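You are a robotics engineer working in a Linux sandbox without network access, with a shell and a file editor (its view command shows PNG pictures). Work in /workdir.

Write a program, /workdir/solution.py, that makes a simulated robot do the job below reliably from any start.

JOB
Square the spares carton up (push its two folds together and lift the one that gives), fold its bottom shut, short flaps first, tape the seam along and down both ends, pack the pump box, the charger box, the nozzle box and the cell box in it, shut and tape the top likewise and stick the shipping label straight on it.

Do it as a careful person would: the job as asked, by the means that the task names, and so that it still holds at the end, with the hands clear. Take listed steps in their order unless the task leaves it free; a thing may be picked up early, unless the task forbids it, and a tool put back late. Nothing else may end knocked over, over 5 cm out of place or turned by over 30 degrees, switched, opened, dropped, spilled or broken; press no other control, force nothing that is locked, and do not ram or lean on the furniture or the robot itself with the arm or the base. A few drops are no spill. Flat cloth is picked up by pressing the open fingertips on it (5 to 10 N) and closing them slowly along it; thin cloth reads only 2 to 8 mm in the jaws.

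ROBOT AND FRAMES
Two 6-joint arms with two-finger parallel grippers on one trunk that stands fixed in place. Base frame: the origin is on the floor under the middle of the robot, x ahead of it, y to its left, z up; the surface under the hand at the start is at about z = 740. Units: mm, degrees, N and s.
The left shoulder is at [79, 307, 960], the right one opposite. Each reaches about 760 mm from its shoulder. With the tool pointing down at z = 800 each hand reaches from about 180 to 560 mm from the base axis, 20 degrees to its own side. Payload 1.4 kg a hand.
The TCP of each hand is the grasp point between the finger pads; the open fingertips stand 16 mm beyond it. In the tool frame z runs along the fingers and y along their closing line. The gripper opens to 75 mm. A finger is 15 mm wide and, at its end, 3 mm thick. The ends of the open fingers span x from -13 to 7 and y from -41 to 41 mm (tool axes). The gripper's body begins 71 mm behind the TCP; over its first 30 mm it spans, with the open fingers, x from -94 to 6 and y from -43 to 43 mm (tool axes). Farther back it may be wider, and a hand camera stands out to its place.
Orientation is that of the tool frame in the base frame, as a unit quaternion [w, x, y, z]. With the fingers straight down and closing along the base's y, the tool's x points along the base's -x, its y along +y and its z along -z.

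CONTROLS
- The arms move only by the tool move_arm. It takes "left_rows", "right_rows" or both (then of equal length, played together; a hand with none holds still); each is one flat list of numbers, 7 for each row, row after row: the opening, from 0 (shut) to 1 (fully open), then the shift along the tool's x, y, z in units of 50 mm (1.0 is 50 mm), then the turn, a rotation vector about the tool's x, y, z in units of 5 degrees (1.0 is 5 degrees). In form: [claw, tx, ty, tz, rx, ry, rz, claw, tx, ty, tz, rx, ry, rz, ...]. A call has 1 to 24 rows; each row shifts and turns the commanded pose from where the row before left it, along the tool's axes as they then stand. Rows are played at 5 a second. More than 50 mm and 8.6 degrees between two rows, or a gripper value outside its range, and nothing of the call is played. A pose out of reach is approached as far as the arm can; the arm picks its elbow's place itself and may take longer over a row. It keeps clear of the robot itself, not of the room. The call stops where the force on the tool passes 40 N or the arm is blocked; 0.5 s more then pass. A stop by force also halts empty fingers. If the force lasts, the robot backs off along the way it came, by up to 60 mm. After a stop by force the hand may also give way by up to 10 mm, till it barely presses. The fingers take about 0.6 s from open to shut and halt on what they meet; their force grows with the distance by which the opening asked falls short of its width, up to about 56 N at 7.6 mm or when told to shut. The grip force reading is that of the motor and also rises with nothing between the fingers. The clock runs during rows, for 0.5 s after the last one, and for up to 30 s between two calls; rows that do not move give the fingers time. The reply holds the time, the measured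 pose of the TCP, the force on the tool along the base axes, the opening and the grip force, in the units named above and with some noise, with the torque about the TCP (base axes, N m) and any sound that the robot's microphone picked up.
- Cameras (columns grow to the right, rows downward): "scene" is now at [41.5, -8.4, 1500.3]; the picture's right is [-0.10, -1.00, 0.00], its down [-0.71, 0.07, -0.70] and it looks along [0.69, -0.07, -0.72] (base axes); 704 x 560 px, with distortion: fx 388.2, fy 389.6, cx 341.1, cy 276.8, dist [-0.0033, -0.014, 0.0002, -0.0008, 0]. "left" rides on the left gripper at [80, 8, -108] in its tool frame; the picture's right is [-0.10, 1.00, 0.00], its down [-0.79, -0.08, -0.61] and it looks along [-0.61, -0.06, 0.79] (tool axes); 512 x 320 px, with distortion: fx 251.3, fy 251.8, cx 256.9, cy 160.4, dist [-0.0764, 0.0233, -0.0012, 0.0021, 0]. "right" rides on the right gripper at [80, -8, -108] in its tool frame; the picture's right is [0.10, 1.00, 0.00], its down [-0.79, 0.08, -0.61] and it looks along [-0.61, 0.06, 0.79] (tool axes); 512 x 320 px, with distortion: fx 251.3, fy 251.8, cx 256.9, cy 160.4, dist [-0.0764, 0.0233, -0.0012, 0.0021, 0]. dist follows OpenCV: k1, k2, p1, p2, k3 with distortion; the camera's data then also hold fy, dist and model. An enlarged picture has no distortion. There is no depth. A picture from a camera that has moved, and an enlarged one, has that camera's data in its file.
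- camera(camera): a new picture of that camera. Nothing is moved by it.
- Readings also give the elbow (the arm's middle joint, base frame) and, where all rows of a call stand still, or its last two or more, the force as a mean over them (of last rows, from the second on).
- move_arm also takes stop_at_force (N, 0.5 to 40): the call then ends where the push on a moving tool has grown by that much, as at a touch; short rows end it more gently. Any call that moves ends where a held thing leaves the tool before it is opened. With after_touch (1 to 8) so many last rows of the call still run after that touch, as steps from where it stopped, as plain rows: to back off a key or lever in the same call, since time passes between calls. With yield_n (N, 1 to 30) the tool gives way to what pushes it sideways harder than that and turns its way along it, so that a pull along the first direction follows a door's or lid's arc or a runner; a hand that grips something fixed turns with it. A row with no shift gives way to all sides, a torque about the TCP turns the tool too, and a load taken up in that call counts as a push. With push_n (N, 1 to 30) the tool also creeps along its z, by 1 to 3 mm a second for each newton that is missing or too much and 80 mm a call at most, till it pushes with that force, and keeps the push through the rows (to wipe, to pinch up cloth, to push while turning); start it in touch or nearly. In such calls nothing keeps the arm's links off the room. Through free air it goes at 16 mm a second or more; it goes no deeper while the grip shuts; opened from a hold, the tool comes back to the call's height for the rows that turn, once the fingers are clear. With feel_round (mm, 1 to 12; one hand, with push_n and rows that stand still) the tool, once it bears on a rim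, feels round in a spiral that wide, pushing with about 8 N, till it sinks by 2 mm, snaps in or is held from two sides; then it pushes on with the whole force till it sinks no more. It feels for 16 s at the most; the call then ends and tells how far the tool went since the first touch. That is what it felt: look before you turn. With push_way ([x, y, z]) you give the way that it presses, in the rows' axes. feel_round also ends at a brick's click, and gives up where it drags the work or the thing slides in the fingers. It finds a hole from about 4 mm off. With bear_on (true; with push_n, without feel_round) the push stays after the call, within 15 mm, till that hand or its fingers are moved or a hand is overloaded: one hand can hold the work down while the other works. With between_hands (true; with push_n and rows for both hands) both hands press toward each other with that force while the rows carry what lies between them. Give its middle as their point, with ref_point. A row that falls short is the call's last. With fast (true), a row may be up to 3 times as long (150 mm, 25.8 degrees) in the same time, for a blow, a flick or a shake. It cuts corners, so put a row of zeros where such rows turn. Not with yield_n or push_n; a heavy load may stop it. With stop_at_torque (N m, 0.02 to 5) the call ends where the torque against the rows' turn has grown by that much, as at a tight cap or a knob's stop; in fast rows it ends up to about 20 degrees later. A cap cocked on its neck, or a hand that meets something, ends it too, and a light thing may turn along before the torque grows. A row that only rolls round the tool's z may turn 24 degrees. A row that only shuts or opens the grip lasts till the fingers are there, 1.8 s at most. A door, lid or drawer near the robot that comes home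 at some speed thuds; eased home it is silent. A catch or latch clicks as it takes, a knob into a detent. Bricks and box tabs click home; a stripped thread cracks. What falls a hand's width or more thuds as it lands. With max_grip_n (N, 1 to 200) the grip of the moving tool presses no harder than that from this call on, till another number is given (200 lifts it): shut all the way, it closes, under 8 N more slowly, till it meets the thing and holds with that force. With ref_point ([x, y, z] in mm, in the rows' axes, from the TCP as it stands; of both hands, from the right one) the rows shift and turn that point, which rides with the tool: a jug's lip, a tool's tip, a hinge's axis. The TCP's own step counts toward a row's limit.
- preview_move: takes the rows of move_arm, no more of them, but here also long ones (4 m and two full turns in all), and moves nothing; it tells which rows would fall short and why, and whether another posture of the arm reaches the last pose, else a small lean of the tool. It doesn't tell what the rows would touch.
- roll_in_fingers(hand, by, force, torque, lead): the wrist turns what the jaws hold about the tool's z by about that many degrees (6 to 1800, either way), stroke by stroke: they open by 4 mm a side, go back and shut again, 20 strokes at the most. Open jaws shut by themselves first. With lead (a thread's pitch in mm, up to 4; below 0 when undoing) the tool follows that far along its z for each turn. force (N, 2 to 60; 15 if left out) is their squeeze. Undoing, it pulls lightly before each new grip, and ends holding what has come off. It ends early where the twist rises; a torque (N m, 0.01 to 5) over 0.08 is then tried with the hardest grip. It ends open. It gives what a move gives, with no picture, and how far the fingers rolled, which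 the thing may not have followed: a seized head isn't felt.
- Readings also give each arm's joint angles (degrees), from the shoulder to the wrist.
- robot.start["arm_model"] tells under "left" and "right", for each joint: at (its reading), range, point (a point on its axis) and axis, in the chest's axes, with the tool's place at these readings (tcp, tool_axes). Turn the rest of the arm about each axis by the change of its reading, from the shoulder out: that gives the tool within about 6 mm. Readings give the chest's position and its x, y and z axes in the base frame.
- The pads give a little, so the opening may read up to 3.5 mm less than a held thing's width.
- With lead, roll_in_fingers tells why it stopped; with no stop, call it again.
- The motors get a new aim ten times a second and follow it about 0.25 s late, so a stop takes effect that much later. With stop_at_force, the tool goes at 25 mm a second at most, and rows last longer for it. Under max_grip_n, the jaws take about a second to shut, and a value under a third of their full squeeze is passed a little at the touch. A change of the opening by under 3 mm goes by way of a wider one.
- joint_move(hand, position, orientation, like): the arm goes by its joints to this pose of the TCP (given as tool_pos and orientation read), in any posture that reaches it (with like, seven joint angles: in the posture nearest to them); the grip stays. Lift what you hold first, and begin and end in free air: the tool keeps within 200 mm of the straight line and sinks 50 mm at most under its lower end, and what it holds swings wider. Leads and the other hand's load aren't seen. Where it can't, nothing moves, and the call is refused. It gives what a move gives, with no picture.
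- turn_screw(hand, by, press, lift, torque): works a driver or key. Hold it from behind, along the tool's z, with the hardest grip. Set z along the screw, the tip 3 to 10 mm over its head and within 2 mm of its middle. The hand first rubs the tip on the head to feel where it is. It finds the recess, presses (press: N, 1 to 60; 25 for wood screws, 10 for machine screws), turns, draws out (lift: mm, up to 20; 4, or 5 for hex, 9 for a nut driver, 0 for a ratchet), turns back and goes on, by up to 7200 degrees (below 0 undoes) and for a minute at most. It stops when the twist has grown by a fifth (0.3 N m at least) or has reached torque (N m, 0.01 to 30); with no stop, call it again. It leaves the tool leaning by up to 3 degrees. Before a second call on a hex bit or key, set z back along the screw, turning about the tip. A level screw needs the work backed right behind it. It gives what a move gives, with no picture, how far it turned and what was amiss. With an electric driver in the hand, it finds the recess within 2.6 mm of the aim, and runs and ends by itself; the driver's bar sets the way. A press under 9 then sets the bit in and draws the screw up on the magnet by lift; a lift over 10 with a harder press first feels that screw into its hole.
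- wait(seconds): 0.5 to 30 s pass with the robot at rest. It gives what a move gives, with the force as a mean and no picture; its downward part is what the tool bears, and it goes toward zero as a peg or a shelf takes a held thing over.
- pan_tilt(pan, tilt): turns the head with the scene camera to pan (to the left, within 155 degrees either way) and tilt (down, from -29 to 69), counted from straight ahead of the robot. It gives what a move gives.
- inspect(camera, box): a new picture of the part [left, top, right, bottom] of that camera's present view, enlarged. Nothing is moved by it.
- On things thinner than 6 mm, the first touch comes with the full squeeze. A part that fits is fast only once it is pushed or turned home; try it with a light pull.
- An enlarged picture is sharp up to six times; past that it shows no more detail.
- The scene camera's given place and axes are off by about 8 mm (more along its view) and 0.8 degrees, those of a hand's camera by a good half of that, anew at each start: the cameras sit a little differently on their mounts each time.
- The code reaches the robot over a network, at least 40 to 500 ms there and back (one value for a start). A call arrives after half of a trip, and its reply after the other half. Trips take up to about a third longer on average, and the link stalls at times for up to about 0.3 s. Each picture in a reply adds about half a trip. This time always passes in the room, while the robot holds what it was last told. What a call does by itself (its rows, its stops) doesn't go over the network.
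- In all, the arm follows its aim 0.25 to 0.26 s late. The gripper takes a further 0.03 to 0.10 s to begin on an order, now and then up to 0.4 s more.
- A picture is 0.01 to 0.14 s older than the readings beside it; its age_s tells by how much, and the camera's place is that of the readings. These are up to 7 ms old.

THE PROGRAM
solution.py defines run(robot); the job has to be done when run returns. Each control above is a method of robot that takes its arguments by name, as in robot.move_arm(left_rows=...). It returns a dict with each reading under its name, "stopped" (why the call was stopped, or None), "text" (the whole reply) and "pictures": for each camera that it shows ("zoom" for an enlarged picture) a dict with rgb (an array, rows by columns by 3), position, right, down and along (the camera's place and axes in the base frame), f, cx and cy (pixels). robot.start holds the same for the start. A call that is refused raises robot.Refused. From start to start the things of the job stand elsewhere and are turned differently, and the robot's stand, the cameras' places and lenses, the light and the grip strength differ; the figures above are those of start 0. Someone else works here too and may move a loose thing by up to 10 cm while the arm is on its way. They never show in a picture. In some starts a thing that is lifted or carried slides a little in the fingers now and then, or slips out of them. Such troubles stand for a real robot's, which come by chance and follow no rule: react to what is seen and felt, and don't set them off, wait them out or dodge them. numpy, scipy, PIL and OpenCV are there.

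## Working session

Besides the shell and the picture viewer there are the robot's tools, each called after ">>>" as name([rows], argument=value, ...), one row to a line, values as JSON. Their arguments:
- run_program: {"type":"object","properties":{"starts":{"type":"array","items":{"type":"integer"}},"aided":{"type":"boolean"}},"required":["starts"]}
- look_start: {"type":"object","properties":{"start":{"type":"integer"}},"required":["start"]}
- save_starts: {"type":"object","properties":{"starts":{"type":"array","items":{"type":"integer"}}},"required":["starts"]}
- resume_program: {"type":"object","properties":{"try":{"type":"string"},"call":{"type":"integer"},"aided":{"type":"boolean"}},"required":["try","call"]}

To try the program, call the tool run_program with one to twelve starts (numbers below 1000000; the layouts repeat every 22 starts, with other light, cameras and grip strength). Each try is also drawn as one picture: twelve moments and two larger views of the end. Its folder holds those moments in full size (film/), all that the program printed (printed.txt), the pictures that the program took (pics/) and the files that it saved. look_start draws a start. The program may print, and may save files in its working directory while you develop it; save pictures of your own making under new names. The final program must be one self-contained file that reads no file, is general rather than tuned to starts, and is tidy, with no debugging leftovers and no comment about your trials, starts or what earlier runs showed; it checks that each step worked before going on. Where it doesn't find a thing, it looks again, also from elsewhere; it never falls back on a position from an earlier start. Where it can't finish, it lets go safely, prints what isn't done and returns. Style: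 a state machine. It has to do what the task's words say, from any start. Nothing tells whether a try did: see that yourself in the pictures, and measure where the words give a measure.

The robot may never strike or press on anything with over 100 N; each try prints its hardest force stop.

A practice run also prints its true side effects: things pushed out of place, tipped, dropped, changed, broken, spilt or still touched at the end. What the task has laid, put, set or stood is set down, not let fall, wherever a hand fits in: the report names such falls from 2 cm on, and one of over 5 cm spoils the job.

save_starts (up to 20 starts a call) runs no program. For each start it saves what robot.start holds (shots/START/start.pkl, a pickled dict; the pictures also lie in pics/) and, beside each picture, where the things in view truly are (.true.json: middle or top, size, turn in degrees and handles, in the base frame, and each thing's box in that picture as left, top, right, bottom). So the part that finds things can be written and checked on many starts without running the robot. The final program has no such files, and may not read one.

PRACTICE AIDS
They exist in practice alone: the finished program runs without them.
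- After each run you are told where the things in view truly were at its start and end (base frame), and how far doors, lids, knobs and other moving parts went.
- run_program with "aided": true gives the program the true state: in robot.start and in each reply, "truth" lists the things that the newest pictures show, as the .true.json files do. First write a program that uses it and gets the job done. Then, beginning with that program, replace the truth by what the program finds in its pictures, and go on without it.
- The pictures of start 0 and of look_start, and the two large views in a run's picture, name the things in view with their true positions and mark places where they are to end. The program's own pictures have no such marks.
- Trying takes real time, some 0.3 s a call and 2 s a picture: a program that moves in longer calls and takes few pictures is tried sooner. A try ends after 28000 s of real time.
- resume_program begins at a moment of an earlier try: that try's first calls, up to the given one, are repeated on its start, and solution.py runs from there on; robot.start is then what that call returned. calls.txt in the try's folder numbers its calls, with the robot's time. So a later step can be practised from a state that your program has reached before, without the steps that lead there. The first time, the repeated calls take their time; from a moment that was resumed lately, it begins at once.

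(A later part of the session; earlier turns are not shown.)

```bash
cd /workdir; grep -h "plan  l\|plan hold" runs/080_start*/log.txt | cut -c1-60 | tr '\n' ';'; echo; grep -A26 "gun seen" runs/080_start101/log.txt | grep -A12 anchor | cut -c1-88 | tail -13; grep -h "  tape \[" runs/080_start*/log.txt | tr '\n' ' '; echo; tail -22 runs/080_start100/log.txt | cut -c1-150 | grep -v "^    carry" | head -12; grep -v "^    " runs/080_start102/log.txt | sed -n '/== pop_open/,$p' | cut -c1-110 | head -14;  grep "^    pop" runs/080_start102/log.txt | cut -c1-170 | sed -n '1,5p;16,20p'
```

```text
  plan hold l 0.03 (-52,61)-(-52,61);  plan  l 0.79 (-109,26)-(-109,26);  plan hold l 0.03 (-48,61)-(-48,61);  plan  l 0.73 (-111,26)-(-111,26);  plan hold l 0.03 (-49,61)-(-49,61);  plan  l 0.79 (-111,26)-(-111,26);  plan hold l 0.05 (-49,54)-(-49,54);  plan  l 0.55 (-106,33)-(-106,33);  plan hold l 0.32 (-56,47)-(-56,47);  plan  l 0.75 (-103,27)-(-103,27);  plan hold l 0.04 (-50,54)-(-50,54);  plan  l 1.34 (-101,21)-(-101,21);  plan hold l 0.04 (-49,54)-(-49,54);  plan  l 0.72 (-109,26)-(-109,26);  plan hold l 0.04 (-49,54)-(-49,54);  plan  l 0.72 (-109,26)-(-109,26);  plan hold l 0.04 (-49,54)-(-49,54);  plan  l 0.72 (-109,26)-(-109,26);  plan hold l 0.04 (-49,54)-(-49,54);  plan  l 0.72 (-109,26)-(-109,26);
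  gun seen-model roller [-1.6  5.9 -2.8] rot [ 1.4  0.8 -1.7] true-seen [ 4.1 -2.9  3.3]
  plan hold l 0.03 (-49,61)-(-49,61)
    hold 0 l[ 0.3 -0.2 -0.8] r[-0.6 -0.1 -0.6] [371.0, -210.0, 876.0] y-51 t90 bbf=90.3 
    hold 1 l[ 0.3 -0.2 -1.3] r[-0.6 -0.1 -0.6] [371.0, -210.0, 876.0] y-51 t90 bbf=90.3 
    hold 2 l[  2.1  -1.6 -18.1] r[-0.6 -0.1 -0.6] [371.0, -209.0, 876.0] y-51 t90 bbf=90
--
    anchor 0 l[ -0.4  -0.  -16.4] r[-0.2  0.5 -6.8] [369.0, -211.0, 876.0] y-51 t90 bbf=
    roll -15 11 0 0 -8 | 1 -12 6 | F [-0.2  0.8 -7.1] sh 0 4 -5 | ao -2 13 -1 rip [369.0
    roll 20 11 5 0 -8 | -1 27 6 | F [-0.1  0.6 -7.2] sh 0 4 -5 | ao -2 11 -1 rip [369.0,
    roll 55 11 15 0 -8 | -2 65 6 | F [ 0.2  0.3 -7.8] sh 0 4 -5 | ao -1 7 -1 rip, rip [3
    roll 85 11 29 0 -8 | -2 92 6 | F [ 0.   0.2 -7.7] sh 0 4 -5 | ao 0 5 -1 rip [369.0, 
    roll 107 11 42 0 -7 | -2 112 6 | F [ 0.4  0.  -7.4] sh 0 4 -5 | ao 2 5 -1 rip [370.0
    roll 110 17 45 0 0 | 2 117 13 | F [-0.1  0.  -0.4] sh 0 4 -5 | ao 1 3 -2  [370.0, -2
  tape [1. 1. 1. 1. 1.]   tape [ 1.  1.  1.  1. -1.]   tape [1. 1. 1. 1. 1.]   tape [1. 1. 1. 1. 1.]   tape [1. 1. 1. 1. 1.]   tape [0.6 1.  1.  1.  1. ]   tape [ 1.  1.  1.  1. -1.]   tape [ 1.  1.  1.  1. -1.]   tape [ 1.  1.  1.  1. -1.] 
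== stand 484
  see tube [ 494.7 -143. ] yaw -1.0 ang 94.8 err [ 1 -2  0  1]
  plan carry l 0.11 (-77,7)-(-96,13) r 0.24 (78,18)-(75,15)
== fold_short 535
fold_short: the carton is not to be seen
== fold_short 559
fold_short: the carton is not to be seen
== fold_short 590
fold_short: the carton is not to be seen
== fold_short 621
fold_short: the carton is not to be seen
HALT
== pop_open 312
  plan pop l 6.61 (-65,65)-(-65,65) r 1.97 (50,60)-(50,60)
pop_open: the pump is in the way
  plan ferry l 0.41 (-16,89)-(-7,89)
== pop_open 356
  plan pop l 0.30 (-34,49)-(-34,49) r 1.97 (50,60)-(50,60)
== square 420
  missing ['carton']
  see tube [ 474.3 -138.6] yaw 1.0 ang 0.0 err [-2  6  1 -2]
  see tube [ 474.2 -139.6] yaw 0.9 ang 0.0 err [-2  5  1 -2]
== pop_open 420
  plan pop l 0.30 (-34,49)-(-34,49) r 1.90 (50,60)-(50,60)
  !! stop 457.6 stopped in row 3 (left hand): the force on the tool passed its limit at 40  [0.4, 0.1, 1.4] [-
pop_open: stopped in row 3 (left hand): the force on the tool passed its limit at 40 N (the readings are from 
    pop 0 3.0 l tip[434.7 -23.8 743.1] F[ 0.  -2.2 -0.4] lag 15/3/2 r tip[ 439.8 -433.9  742.5] F[-0.   2.7  0.4] lag 16/4/3 [475.0, -149.0, 742.0] y-90 t0 
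    pop 0 6.0 l tip[434.3 -23.8 743. ] F[ 0.3 -5.4 -2.4] lag 28/6/4 r tip[ 439.4 -432.   743.3] F[0.1 5.5 0. ] lag 32/7/5 [475.0, -149.0, 742.0] y-90 t0 
    pop 0 9.0 l tip[433.8 -25.3 743.5] F[ 0.5 -8.4 -4.3] lag 40/8/6 r tip[ 440.1 -430.9  743.9] F[-0.   8.3 -0.1] lag 50/11/7 [475.0, -149.0, 742.0] y-90 t0 
    pop 0 12.0 l tip[433.7 -26.  743.8] F[  0.5 -11.2  -6. ] lag 53/11/8 r tip[ 440.3 -430.3  744.2] F[-0.2 11.2 -0.2] lag 67/15/10 [475.0, -149.0, 742.0] y-90 t0 
    pop 30 12.0 l tip[433.7 -26.  743.8] F[  0.4 -10.9  -6. ] lag 51/10/7 r tip[ 446.7 -421.   825.5] F[-1.4 11.9 -1.4] lag 74/16/10 [477.0, -146.0, 766.0] y-89 t12 
    pop 0 3.0 l tip[434.3 -25.1 744.4] F[ 0.5 -2.9 -1.5] lag 14/3/1 r tip[ 456. -437.  743.] F[-0.5  2.5  0.3] lag 19/4/2 [479.0, -151.0, 742.0] y-88 t0 
    pop 0 6.0 l tip[434.3 -26.9 745.1] F[ 0.5 -5.7 -3. ] lag 24/5/3 r tip[ 455.  -434.8  743.2] F[-0.5  5.3  0.1] lag 36/8/4 [478.0, -151.0, 742.0] y-88 t0 
    pop 0 9.0 l tip[433.6 -27.6 745.2] F[ 0.7 -8.8 -4.8] lag 35/7/5 r tip[ 455.  -433.5  743.4] F[-0.7  8.1  0.1] lag 54/12/7 [478.0, -151.0, 742.0] y-88 t0 
    pop 0 12.0 l tip[433.1 -28.5 744.9] F[  0.9 -11.6  -6.3] lag 46/9/7 r tip[ 455.3 -432.5  743.6] F[-1.  11.   0.2] lag 72/16/9 [478.0, -151.0, 742.0] y-88 t0 
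    pop 30 11.6 l tip[432.6 -27.5 743.7] F[  0.8 -11.2  -6.1] lag 45/9/6 r tip[ 455.8 -422.9  821.9] F[-1.7 11.7 -0.4] lag 78/17/10 [478.0, -148.0, 765.0] y-88 t11 
```

```bash
cd /workdir && wc -l src/*.py && ls dev | head -100 && ls runs | tail -20
```

```text
   119 src/1_geom.py
   265 src/2_arm.py
   248 src/3_things.py
   114 src/4_body.py
   503 src/5_eyes.py
  1223 src/6_job.py
  2472 total
build.py
e1.py
e10.py
e11.py
e12.py
e13.py
e14.py
e15.py
e16.py
e17.py
e18.py
e19.py
e2.py
e20.py
e3.py
e4.py
e5.py
e6.py
e7.py
e8.py
e9.py
ed.py
hooks.py
k0.py
lastzoom.py
lib0.py
lib1.py
lib2.py
mk.sh
mock.py
mock_extra.py
mont.py
off.py
off0.py
plan2d.py
see.py
src_bak1
src_bak2
src_bak3
t1.py
t10.py
t11.py
t2.py
t20.py
t21.py
t22.py
t23.py
t24.py
t3.py
t30.py
t31.py
t32.py
t33.py
t34.py
t35.py
t36.py
t37.py
t38.py
t39.py
t4.py
t40.py
t41.py
t42.py
t43.py
t44.py
t45.py
t46.py
t47.py
t48.py
t49.py
t5.py
t50.py
t51.py
t52.py
t53.py
t54.py
t55.py
t6.py
t7.py
t8.py
t9.py
vis0.py
x_block.py
x_cal.py
x_fold.py
x_fric.py
x_l.py
x_label.py
x_label2.py
x_pack.py
x_pole.py
x_roller.py
x_thr.py
x_zoom.py
073_start0
073_start10
073_start2
073_start6
074_start10
075_start10
076_start0
077_start10
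077_start2
077_start21
077_start6
079_start6
080_start10
080_start100
080_start101
080_start102
080_start103
080_start2
080_start21
080_start6
```

```bash
cd /workdir && cat src/6_job.py | sed -n 1,480p
```

```text
# ---------------------------------------------------------------------------------------------- the job

PARKED = vec(-75, -25, 140, 0, 90, 0)  # both arms stand aside like this, out of the head camera's way
TABLE = Block(vec(600, 0, TABLE_Z - 40), EYE, vec(430, 1200, 40))
ROOMY = 6.0  # a plan that costs more than this is not tried
CARRY_YAW, TAPING_YAW = 2.0, 33.0  # how the carton is turned for lifting it, and for taping it
MOST_VISITS = 25
STEPS = ("square the carton up", "fold the bottom shut", "tape the bottom", "pack the boxes", "fold the top shut",
         "tape the top", "stick the label on")
AFTER_TROUBLE = {"pop_open": "square", "raise_walls": "square", "overbend": "square", "tape": "put_gun_down"}
Held = namedtuple("Held", "name grip origin")

# Where each box is set down: how far across the carton, and on what height. The first two are then pushed to
# the walls, where the hand itself is too wide to set them.
LANES = {"pump": (14, 0), "charger": (-22, 0), "nozzle": (5, -2), "cell": (5, 26)}
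LABEL_ASIDE = 43.0  # from the seam
PINCH = 17.0  # how much of the label lies between the fingers

# The roller's way over the carton: its place along the seam and above the top, the gun's forward tilt,
# and the roller's push along the seam and upward.
IN_SIGHT = [(-160, 80, 10, 0, 0)]
AT_THE_START = [(-160, -50, -25, 0, 0)]
UP_THE_END = [(-132, up, -25, 5.2, 0) for up in (-50, -50, -28, -7)]
ON_TO_THE_TOP = [(-140, -6, -25, 0, 0), (-140, 21, -22, 0, 0), (-108, 23, -8, 0, 0), (-108, 11, 0, 0, -5),
                 (-108, 11, 0, 0, -7.5), (-80, 11, 0, 0, -7.5), (-50, 11, 0, 0, -7.5)]
ALONG_THE_TOP = [(-15, 11, 0, 0, -7.5), (20, 11, 5, 0, -7.5), (55, 11, 15, 0, -7.5), (85, 11, 29, 0, -7.5),
                 (107, 11, 42, 0, -7)]
OVER_THE_END = [(110, 17, 45, 0, 0), (143, 15, 50, 0, 0), (144, -13, 53, 0, 0)]
DOWN_THE_END = [(132, up, 53, -5.2, 0) for up in (-13, -13, -32, -50)]
CUTTING = [(133, -50, 45, -4, 0), (135, -50, 35, -3, 0), (138, -50, 25, -2, 0)]
OFF_THE_END = [(150, -44, 30, 0, 0), (170, 0, 30, 0, 0), (160, 60, 20, 0, 0)]


class Roller:
    """Takes the gun's roller over a carton, and learns on the way where that really is."""

    def __init__(self, body, carton, grip=TAPING_GRIP):
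        self.body, self.arm, self.carton, self.grip = body, body.right, carton, grip
        self.shift = np.zeros(3)  # from where the carton is seen to where it is felt, in its own axes
        self.aim_off = np.zeros(3)  # what makes up for the arm's sag and friction

    def path(self, stations):
        """The arm's joints for some stations, without and with the push."""
        arm, carton, free, pressing = self.arm, self.carton, [], []
        for along, up, tilt, *push in stations:
            axes = taping_axes(carton.along, tilt)
            roller = carton.top + carton.axes @ (vec(0, along, up) + self.shift + self.aim_off)
            free.append(arm.joints(*self.grip.tool_pose(roller - axes @ ROLLER, axes)))
            pressing.append(free[-1] + arm.give(free[-1], roller, carton.axes @ vec(0, *push)))
        return np.array(free), np.array(pressing)

    def go(self, stations):
        """Goes through stations; tells whether tape was heard being laid."""
        self.body.sounds = ""
        for station in stations:
            free, pressing = self.path([station])
            self.body.move({self.arm: self.arm.bearing(free) + pressing - free}, pace=8.0, settle=1)
            centre, axes = self.grip.thing_pose(*self.arm.pose())
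            miss = (centre + axes @ ROLLER - self.carton.top) @ self.carton.axes - vec(0, *station[:2]) - self.shift
            pushing = np.sign(vec(0, *station[3:]))
            self.shift += 0.8 * miss * np.abs(pushing)
            self.aim_off -= 0.6 * miss.clip(-12, 12) * (pushing == 0)
            self.trace(station)
            if self.shift @ pushing > 20:
                raise Trouble("the roller finds nothing to press on")
        return "rip" in self.body.sounds

    def trace(self, station):
        pass


class InTheWay(Trouble):
    """The gun or a box lies where the hands, given as balls, have to go."""

    def __init__(self, name, balls):
        super().__init__(f"the {name} is in the way")
        self.name, self.balls = name, balls


class Job:
    """The state machine: each state does one step and names the next."""

    def __init__(self, robot):
        self.body = Body(robot)
        self.left, self.right = self.body.arms
        self.eyes = Eyes(self.body)
        self.carton = self.gun_home = self.label = self.leaflet = self.table = self.spot = None
        self.lying = {}  # the gun and the boxes, as long as they lie on the table
        self.lost = set()  # those of them that have to be looked for anew
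        self.packed = {}
        self.held = {}  # for each hand that holds something
        self.rest = dict.fromkeys(self.body.arms, PARKED)
        self.to_do = list(STEPS)
        self.visits = Counter()

    def run(self):
        state = self.start
        while state:
            state = self.step(state)

    def step(self, state):
        """Runs one state. After trouble the hands come clear and the state looks and tries again."""
        name = state.__name__
        self.visits[name] += 1
        if self.visits[name] > MOST_VISITS:
            return self.give_up()
        try:
            if self.lying and state != self.survey:
                self.look_round()
                self.lay_leftovers()
            try:
                return state()
            except InTheWay as trouble:
                print(f"{name}: {trouble}")
                self.make_way(trouble.name, trouble.balls)
                return state
        except (Trouble, self.body.robot.Refused) as trouble:
            print(f"{name}: {trouble}")
            self.come_clear()
            return getattr(self, AFTER_TROUBLE.get(name, name))

    def done(self, step):
        self.to_do = list(STEPS[STEPS.index(step) + 1:])

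    def give_up(self):
        """Lays down what the hands hold and tells what is left undone."""
        for arm, held in list(self.held.items()):
            try:
                self.lay(arm, held.origin, check=False)
            except Trouble as trouble:
                print(f"the {held.name} is still in the {arm.name} hand: {trouble}")
        self.come_clear()
        print("Not done: " + "; ".join(self.to_do))

    def come_clear(self):
        """Takes the push off, draws the hands back and parks them; what has slipped from them counts as lost."""
        for arm, held in list(self.held.items()):
            if arm.width < held.grip.width - 6:
                self.forget(arm)
                self.lying[held.name] = held.origin
                self.lost.add(held.name)
        busy = [arm for arm in self.body.arms if np.abs(arm.told - self.rest[arm]).max() > 8]
        for arm in busy:
            self.body.reset(arm)
        for arm in busy:
            try:
                back = UP - arm.pose()[1][:, 2]
                self.body.move({arm: arm.bearing(arm.nudged(arm.read, back * 30))}, pace=10.0)
                self.park(arm)
            except Trouble as trouble:
                print(f"the {arm.name} arm did not come clear: {trouble}")

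    def lay_leftovers(self):
        """Lays down what a hand was carrying when trouble came."""
        if self.left in self.held:
            name, _, origin = self.held[self.left]
            self.ferry(name, lambda places: np.linalg.norm(places.centre - origin.centre, axis=-1) / 200)
        if self.right in self.held and self.held[self.right].name != "gun":
            self.lay(self.right, self.held[self.right].origin)
            self.park()
        if self.right in self.held and self.held[self.right].grip in CARRYING_GRIPS:
            self.move_gun(self.gun_rest())

    # ---- the room, and getting about in it

    def room(self, but=None):
        """Everything that stands about, apart from the carton and from the thing named."""
        beside = Block(vec(500, self.table[1, 1] + 325, TABLE_Z), EYE, vec(330, 300, 50))  # whatever lies next to the table
        blocks = [TABLE, beside] + leaflet_blocks(*self.leaflet) + [feeder_block(self.label)]
        return blocks + [block for name, thing in self.lying.items() if name != but for block in blocks_of(thing)]

    def need_room(self, plans, limit=ROOMY, but=None):
        """Makes sure that plans are roomy enough to be tried."""
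        gaps = {name: min(arm.clearance(plan.free, blocks_of(thing), opening=0).min() for arm, plan in plans.items())
                for name, thing in self.lying.items() if name != but}
        tightest = min(gaps, key=gaps.get, default=None)
        if tightest and gaps[tightest] < (4 if total_cost(plans) < limit else 12) and self.may_move(tightest):
            raise InTheWay(tightest, thinned(np.vstack([arm.balls(plan.free, 0)[0] for arm, plan in plans.items()])))
        if total_cost(plans) > limit:
            raise Trouble("no room for the hands")

    def may_move(self, name):
        return self.visits["moving the " + name] < 2 and not self.held

    def travel(self, arm, goal, but=None, pace=40.0):
        """Takes one arm to goal through free air."""
        other = self.body.other(arm)
        blocks = self.room(but) + self.carton.blocks()
        way = arm.route(goal, blocks, other.balls()[0])
        if way is None:
            raise Trouble(f"no way for the {arm.name} arm")
        self.body.move({arm: arm.bearing(way)}, pace=pace if arm.load is NO_LOAD else 25.0)

    def approach(self, arm, goal):
        """Takes one arm close to the things, and makes sure that none has been moved meanwhile."""
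        self.travel(arm, goal)
        for name in self.eyes.missing(self.lying | {"carton": self.carton}):
            raise Trouble(f"the {name} is no longer where it was")

    def look_round(self):
        for name in self.lost.union(self.eyes.missing(self.lying | {"carton": self.carton})):
            self.look_at(name)
            self.lost.discard(name)

    def look_at(self, name, loose=()):
        """Finds the carton, the gun or a box where it is now; loose names the flaps to be measured."""
        if name == "carton":
            standing = isinstance(self.carton, Carton)
            self.carton = self.eyes.carton(self.carton, loose) if standing else self.eyes.tube(self.carton)
            return self.carton
        if name == "gun":
            self.lying[name] = self.eyes.gun(self.lying.get(name))
        else:
            others = [self.carton] + [self.lying[key] for key in self.lying if key == "gun"]
            self.lying[name] = self.eyes.box(name, self.lying.get(name), others)
        return self.lying[name]

    def park(self, *arms):
        """An empty hand goes aside; one that holds something goes back to where it lifted that."""
        for arm in arms or self.body.arms:
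            if np.abs(arm.told - self.rest[arm]).max() > 8:
                self.travel(arm, self.rest[arm])

    def backed_off(self, arm, q, away, blocks, opening=None):
        """The roomiest posture a little way back from a touch."""
        back = -arm.pose(q)[1][:, 2]
        shifts = [unit(way) * far for way in (away, away + back, away + UP, away + back + UP, 3 * away + back)
                  for far in (18, 30, 45)]
        choices = np.array([move(q, shift) for move in (arm.shifted, arm.nudged) for shift in shifts])
        gained, bent = (arm.tip(choices) - arm.tip(q)) @ away, np.abs(choices - q).max(1)
        return choices[np.argmin(arm.cost(choices, choices, blocks, opening=opening) + 3 * np.exp(-gained / 6) + bent / 300)]

    def pair(self, what, left, right, left_choices=None, right_choices=None, swivel=(24, 24)):
        """Plans both hands' touches so that they keep clear of each other; whichever first is better."""
        jobs = {self.left: (left, left_choices, swivel[0]), self.right: (right, right_choices, swivel[1])}
        best = None
        for first, second in (self.body.arms, self.body.arms[::-1]):
            touches, choices, turn_limit = jobs[first]
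            plans = {first: first.plan(touches, choices, swivel=turn_limit)}
            others = [thinned(first.balls(q, touch.opening)[0]) for q, touch in zip(plans[first].free, touches)]
            touches, choices, turn_limit = jobs[second]
            plans[second] = second.plan(touches, choices, others, turn_limit)
            if best is None or total_cost(plans) < total_cost(best):
                best = plans
            if total_cost(best) < 1:
                break
        self.what = what
        return best

    def note(self, what, plans):
        pass

    def engage(self, plans, away=(), but=None):
        """Brings the hands to just short of their first touch, then on to it."""
        self.note(getattr(self, "what", ""), plans); self.what = ""
        self.need_room(plans, but=but)
        for arm, plan in plans.items():
            touch = plan.touches[0]
            arm.opening = arm.width = touch.opening
            way = away[arm] if arm in away else -touch.into
            self.approach(arm, self.backed_off(arm, plan.free[0], way, touch.blocks, touch.opening))
        self.body.move({arm: plan.free[0] for arm, plan in plans.items()}, pace=8.0)

    def play(self, plans, what, steps=None, pace=8.0):
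        """Makes the planned touches, or those of them that steps numbers, one after the other."""
        for k in steps or range(len(next(iter(plans.values())).free)):
            for arm, plan in plans.items():
                arm.opening = plan.touches[k].opening
            self.body.move({arm: plan.pressing[k] for arm, plan in plans.items()}, pace=pace)
            self.trace(what, k)

    def let_go(self, away):
        """Takes the push off and backs each hand off, in the direction given for it."""
        self.body.move({arm: arm.read for arm in away}, pace=10.0, settle=1)
        blocks = self.room() + self.carton.blocks()
        self.body.move({arm: self.backed_off(arm, arm.told, way, blocks) for arm, way in away.items()}, pace=10.0)

    def feel_table(self, postures):
        """Sets the fingertips on the table, lifts them a hair and tells how far off each arm's height is."""
        down = {}
        for arm, q in postures.items():
            place, axes = arm.pose(q)
            down[arm] = arm.shifted(q, UP * (TABLE_Z + 2 - (place + axes @ FINGERTIP)[2]))
        self.body.move({arm: arm.shifted(q, UP * 10) for arm, q in down.items()}, pace=10.0, settle=0)
        self.body.move({arm: q + arm.give(q, arm.pose(q)[0], -UP * 2.5) for arm, q in down.items()}, pace=3.0)
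        level = {arm: float(np.clip(arm.tip()[2] - TABLE_Z - 2, -6, 4)) for arm in down}
        self.trace("table", *level.values())
        self.body.move({arm: arm.shifted(q, UP * (level[arm] + 2)) for arm, q in down.items()}, pace=6.0)
        return {arm: offset + 2 for arm, offset in level.items()}

    # ---- the states

    def start(self):
        """Parks the hands, shut, where they hide nothing."""
        self.body.move({arm: arm.told for arm in self.body.arms}, settle=0)
        for arm in self.body.arms:
            self.body.reset(arm)
            arm.opening = 0.0
        self.body.move(dict.fromkeys(self.body.arms, PARKED), pace=40.0)
        return self.survey

    def survey(self):
        """Finds everything on the table; anew after each stage of the calibration."""
        self.leaflet, self.table = self.eyes.table()
        self.label = self.eyes.label(self.label)
        for name in ("carton", "gun", *BOX_SIZES):
            self.look_at(name)
        if not self.eyes.sightings:
            return self.calibrate_in_air
        if not any(sighting[-1] for sighting in self.eyes.sightings):
            return self.calibrate_on_table
        return self.square

    def calibrate_in_air(self):
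        """Shows each hand's fingertips to the camera in many postures."""
        chance = np.random.default_rng(self.visits["calibrate_in_air"])
        for arm in self.body.arms:
            low, high = vec(300, -220 + 200 * arm.side, 890), vec(600, 240 + 120 * arm.side, 1000)
            self.show(arm, self.postures_in_sight(arm, chance.uniform(low, high, (3000, 3)), 50), 14, False)
        if self.eyes.calibrate() < 18:
            raise Trouble("the camera and the arms do not agree")
        return self.survey

    def calibrate_on_table(self):
        """Shows the fingertips as they rest on the table, which ties the camera and the arms to its height."""
        chance, (near, far) = np.random.default_rng(self.visits["calibrate_on_table"]), self.table
        spots = np.column_stack([chance.uniform(near + 20, far - 20, (90000, 2)), np.full((90000, 2), (TABLE_Z, 0))])
        spots = spots[gaps_to_blocks(spots, self.room()[1:] + self.carton.blocks()) > 25, :3]
        for arm in self.body.arms:
            self.show(arm, self.postures_in_sight(arm, spots, 16, 55), 4, True)
        self.eyes.calibrate()
        return self.survey

    def postures_in_sight(self, arm, tips, berth, steepest=0):
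        """Roomy postures with the fingertips at some of these points, where the camera sees them from the side."""
        axes = arm.any_axes(arm.base + AHEAD)
        axes = axes[-axes[:, 2, 2] >= cos_sin(steepest)[1]]
        swing = np.degrees(np.arctan2(*(tips - arm.base).T[1::-1]))
        axes = yawed(swing) @ axes[np.random.default_rng(0).integers(len(axes), size=len(tips))]
        q, sight = arm.joints(tips - axes @ FINGERTIP, axes), unit(self.eyes.wide.place - tips)
        able = (arm.play_left(q) > 12) & (q[:, 3] > -35) & (np.abs((sight * axes[..., 2]).sum(1)) < 0.72)
        q, tips, sight = q[able][:2500], tips[able][:2500], sight[able][:2500]
        balls, need = arm.balls(q, 0.0)
        apart = np.linalg.norm(np.cross(balls[..., :3] - tips[:, None], sight[:, None]), axis=-1) - balls[..., 3]
        q = q[(apart[:, need > 0.6].min(1) > 24) & (arm.clearance(q, [TABLE]) > 14)]
        return q[arm.berth(q, self.room()[1:] + self.carton.blocks(), self.body.other(arm).balls()[0]) > berth]

    def show(self, arm, postures, count, on_table):
        """Gathers count sightings of the fingertips, in postures as unlike each other as may be."""
        picks = [0][:len(postures)]
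        while len(picks) < min(2 * count, len(postures)):
            picks.append(cdist(postures * JOINT_TRAVEL, postures[picks] * JOINT_TRAVEL).min(1).argmax())
        first, spare, seen = list(postures[picks[:count]]), list(postures[picks[count:]]), 0
        while seen < count and first + spare:
            q = first.pop(cdist([arm.read], first).argmin()) if first else spare.pop(0)
            if on_table:
                self.approach(arm, arm.shifted(q, UP * 40))
                seen += self.sink(arm, q) and self.eyes.sight(arm, True)
                self.body.move({arm: arm.shifted(q, UP * 40)})
            else:
                self.travel(arm, q)
                seen += self.eyes.sight(arm)
        self.park(arm)

    def sink(self, arm, q):
        """Lowers the fingertips from above q until they sink no further; tells whether that happened."""
        height = math.inf
        for depth in range(0, 31, 7):
            self.body.move({arm: arm.shifted(q, -UP * depth)}, pace=6.0)
            if height - arm.tip()[2] < 2:
                return True
            height = arm.tip()[2]
        return False

    def work_spot(self, but=None):
        """Where the carton is to stand: short of the leaflet, between the boxes (but one) and the gun."""
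        x = np.clip(420, self.leaflet[0] - 235, self.leaflet[0] - 195)
        for y in range(-150, -330, -10):
            ring = Carton(x, y, TAPING_YAW, True).blocks()
            corners = np.vstack([box_corners(self.lying[name]) for name in BOX_SIZES if name != but])
            if gaps_to_blocks(np.column_stack([corners, 0 * corners[:, 0]]), ring).min() > 25 \
                    and y + 100 < corners[:, 1].min():
                break
        return vec(x, y)

    def pop_open(self):
        """Pushes the two folds together and lifts the right one until the creases give."""
        tube = self.carton
        inward = {self.left: -tube.along, self.right: tube.along}
        room = self.room()[1:] + [TABLE._replace(centre=TABLE.centre - UP * 2)]

        def touches(angle, squeeze, aside):
            fold = tube.foot + tube.along * (HALF_LENGTH - 1) + tube.ahead * aside - UP
            lifted = tube.bent(angle).on_wall(-1, 168)[0] + tube.ahead * aside + UP * 1
            line = unit(fold - lifted)
            hold = -tube.along * squeeze * (line @ tube.along) - UP * np.clip(squeeze * 0.6 - 1, 0, 9)
            return {self.left: Touch(fold, -tube.along, hold, room, how=ANYHOW),
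                    self.right: Touch(lifted, tube.along, line * squeeze, room, how=ANYHOW)}

        def plan_at(aside):
            plans = {}
            for arm, way in inward.items():
                leans = itertools.product((22, 28, 33), range(-10, 46, 5), (1, -1))
                choices = [tool_axes(turn(tube.along, -forward) @ (way * math.tan(math.radians(lean)) - UP),
                                     tube.along * sign) for lean, forward, sign in leans]
                first = touches(0, 22, aside)[arm]
                run_up = first._replace(point=first.point - way * 24)
                plans[arm] = arm.plan([run_up, first, touches(60, 3, aside)[arm]], np.array(choices), swivel=0)
            return total_cost(plans) + abs(aside) / 100, aside, plans

        _, aside, plans = min(map(plan_at, (0, -18, 18, -36, 36)), key=lambda option: option[0])
        self.note("pop", plans)
        self.need_room(plans, 2 * ROOMY)

        def posture(angle, squeeze):
            return {arm: arm.touching(touch._replace(point=touch.point + UP * level[arm]), arm.pose(plans[arm].free[0])[1])[1]
                    for arm, touch in touches(angle, squeeze, aside).items()}

        level = dict.fromkeys(plans, 0.0)
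        beside = {arm: arm.shifted(q, -inward[arm] * 24) for arm, q in posture(0.0, 0.0).items()}
        for arm, q in beside.items():
            arm.opening = 0.0
            self.approach(arm, arm.shifted(q, UP * 40))
        level = self.feel_table(beside)
        self.body.move(posture(0.0, 0.0), pace=5.0, settle=0)
        for squeeze in (3.0, 6.0, 9.0, 12.0):
            self.body.move(posture(0.0, squeeze), pace=8.0, jolts=0)
            self.trace("pop", 0, squeeze)
            if self.body.span() < 2 * (HALF_LENGTH + HALF_WIDTH) - 30:
                raise Trouble("a finger has slipped off its fold")
        hardest = min(27.0, 18.0 + 3 * self.visits["pop_open"])
        lift = [posture(angle, np.interp(angle, (12, 30), (hardest, 12))) for angle in range(0, 31, 6)]
        self.body.move({arm: [step[arm] for step in lift] for arm in plans}, pace=16.0, jolts=0)
        for angle, squeeze in ((36, 11.0), (42, 10.0), (48, 9.0), (54, 8.0), (60, 3.0)):
            felt = self.right.push(self.right.tip()) @ unit(self.left.tip() - self.right.tip())
            self.trace("pop", angle - 6, felt)
            if felt < 0.6 * squeeze:
                break
            self.body.move(posture(angle, squeeze), pace=10.0, jolts=0)
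        self.body.move(posture(min(60, angle + 9), 3.0), pace=12.0)
        self.trace("pop", angle)
        self.body.wait(4)
        self.body.move(posture(20, 0.0), pace=10.0)
        self.carton = tube.bent(20)
        self.body.move({arm: arm.shifted(arm.told, UP * 25 - inward[arm] * 35) for arm in plans}, pace=10.0)
        self.park()
        return self.square

    def stop_at_foot(self, tubes, aside):
        """The touches of the left fingertip as a stop at the foot of the walls, while they pass through tubes."""
        touches = []
        for tube in tubes:
            steep = np.interp(tube.angle, (40, 60), (0, 1))
            foot = tube.foot + tube.along * (HALF_LENGTH + 1) + tube.ahead * aside + UP * 2 + tube.slope() * 9 * steep
            touches.append(Touch(foot, -tube.along, -tube.along * 2 - UP * 2.5 * (1 - steep), self.room() + tube.blocks()))
        return touches

    def raise_walls(self):
        """The edge of the right fingers pushes the top fold toward the left finger, till the walls lean over that.

        Where the boxes leave the left hand too little room, it shoves the carton away from them meanwhile.
        """
        tube, room = self.carton, self.room()
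        angles = np.linspace(tube.angle - 4, 112, 9)
        pushes = [turn(tube.ahead, max(-23, 8 - 0.42 * angle)) @ tube.along for angle in angles]

        def plan(shove, aside):
            tubes = [tube.bent(angle, np.interp(angle, (45, 100), (0, shove))) for angle in angles]
            options = []
            for forward in (0, 15, 30, 45):
                downs = [turn(push, -forward) @ np.cross(push, tube.ahead) for push in pushes]
                edge = []
                for bent, push, down in zip(tubes, pushes, downs):
                    fold = bent.on_wall(-1, 2 * HALF_WIDTH + CARD / 2)[0] + tube.ahead * aside
                    tip = fold + down * np.clip(fold[2] - TABLE_Z - 12, 8, 28) - push * 6
                    edge.append(Touch(tip, np.zeros(3), push * (2.5 if bent.angle < 60 else 1.8), room, how=ANYHOW))
                choices = [tool_axes(down, np.cross(down, push))[None] for push, down in zip(pushes, downs)]
                options.append((self.right.plan(edge, choices).cost + forward / 200, edge, choices))
            _, edge, choices = min(options, key=lambda option: option[0])
            return self.pair("raise", self.stop_at_foot(tubes, aside), edge, None, choices), tubes
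```

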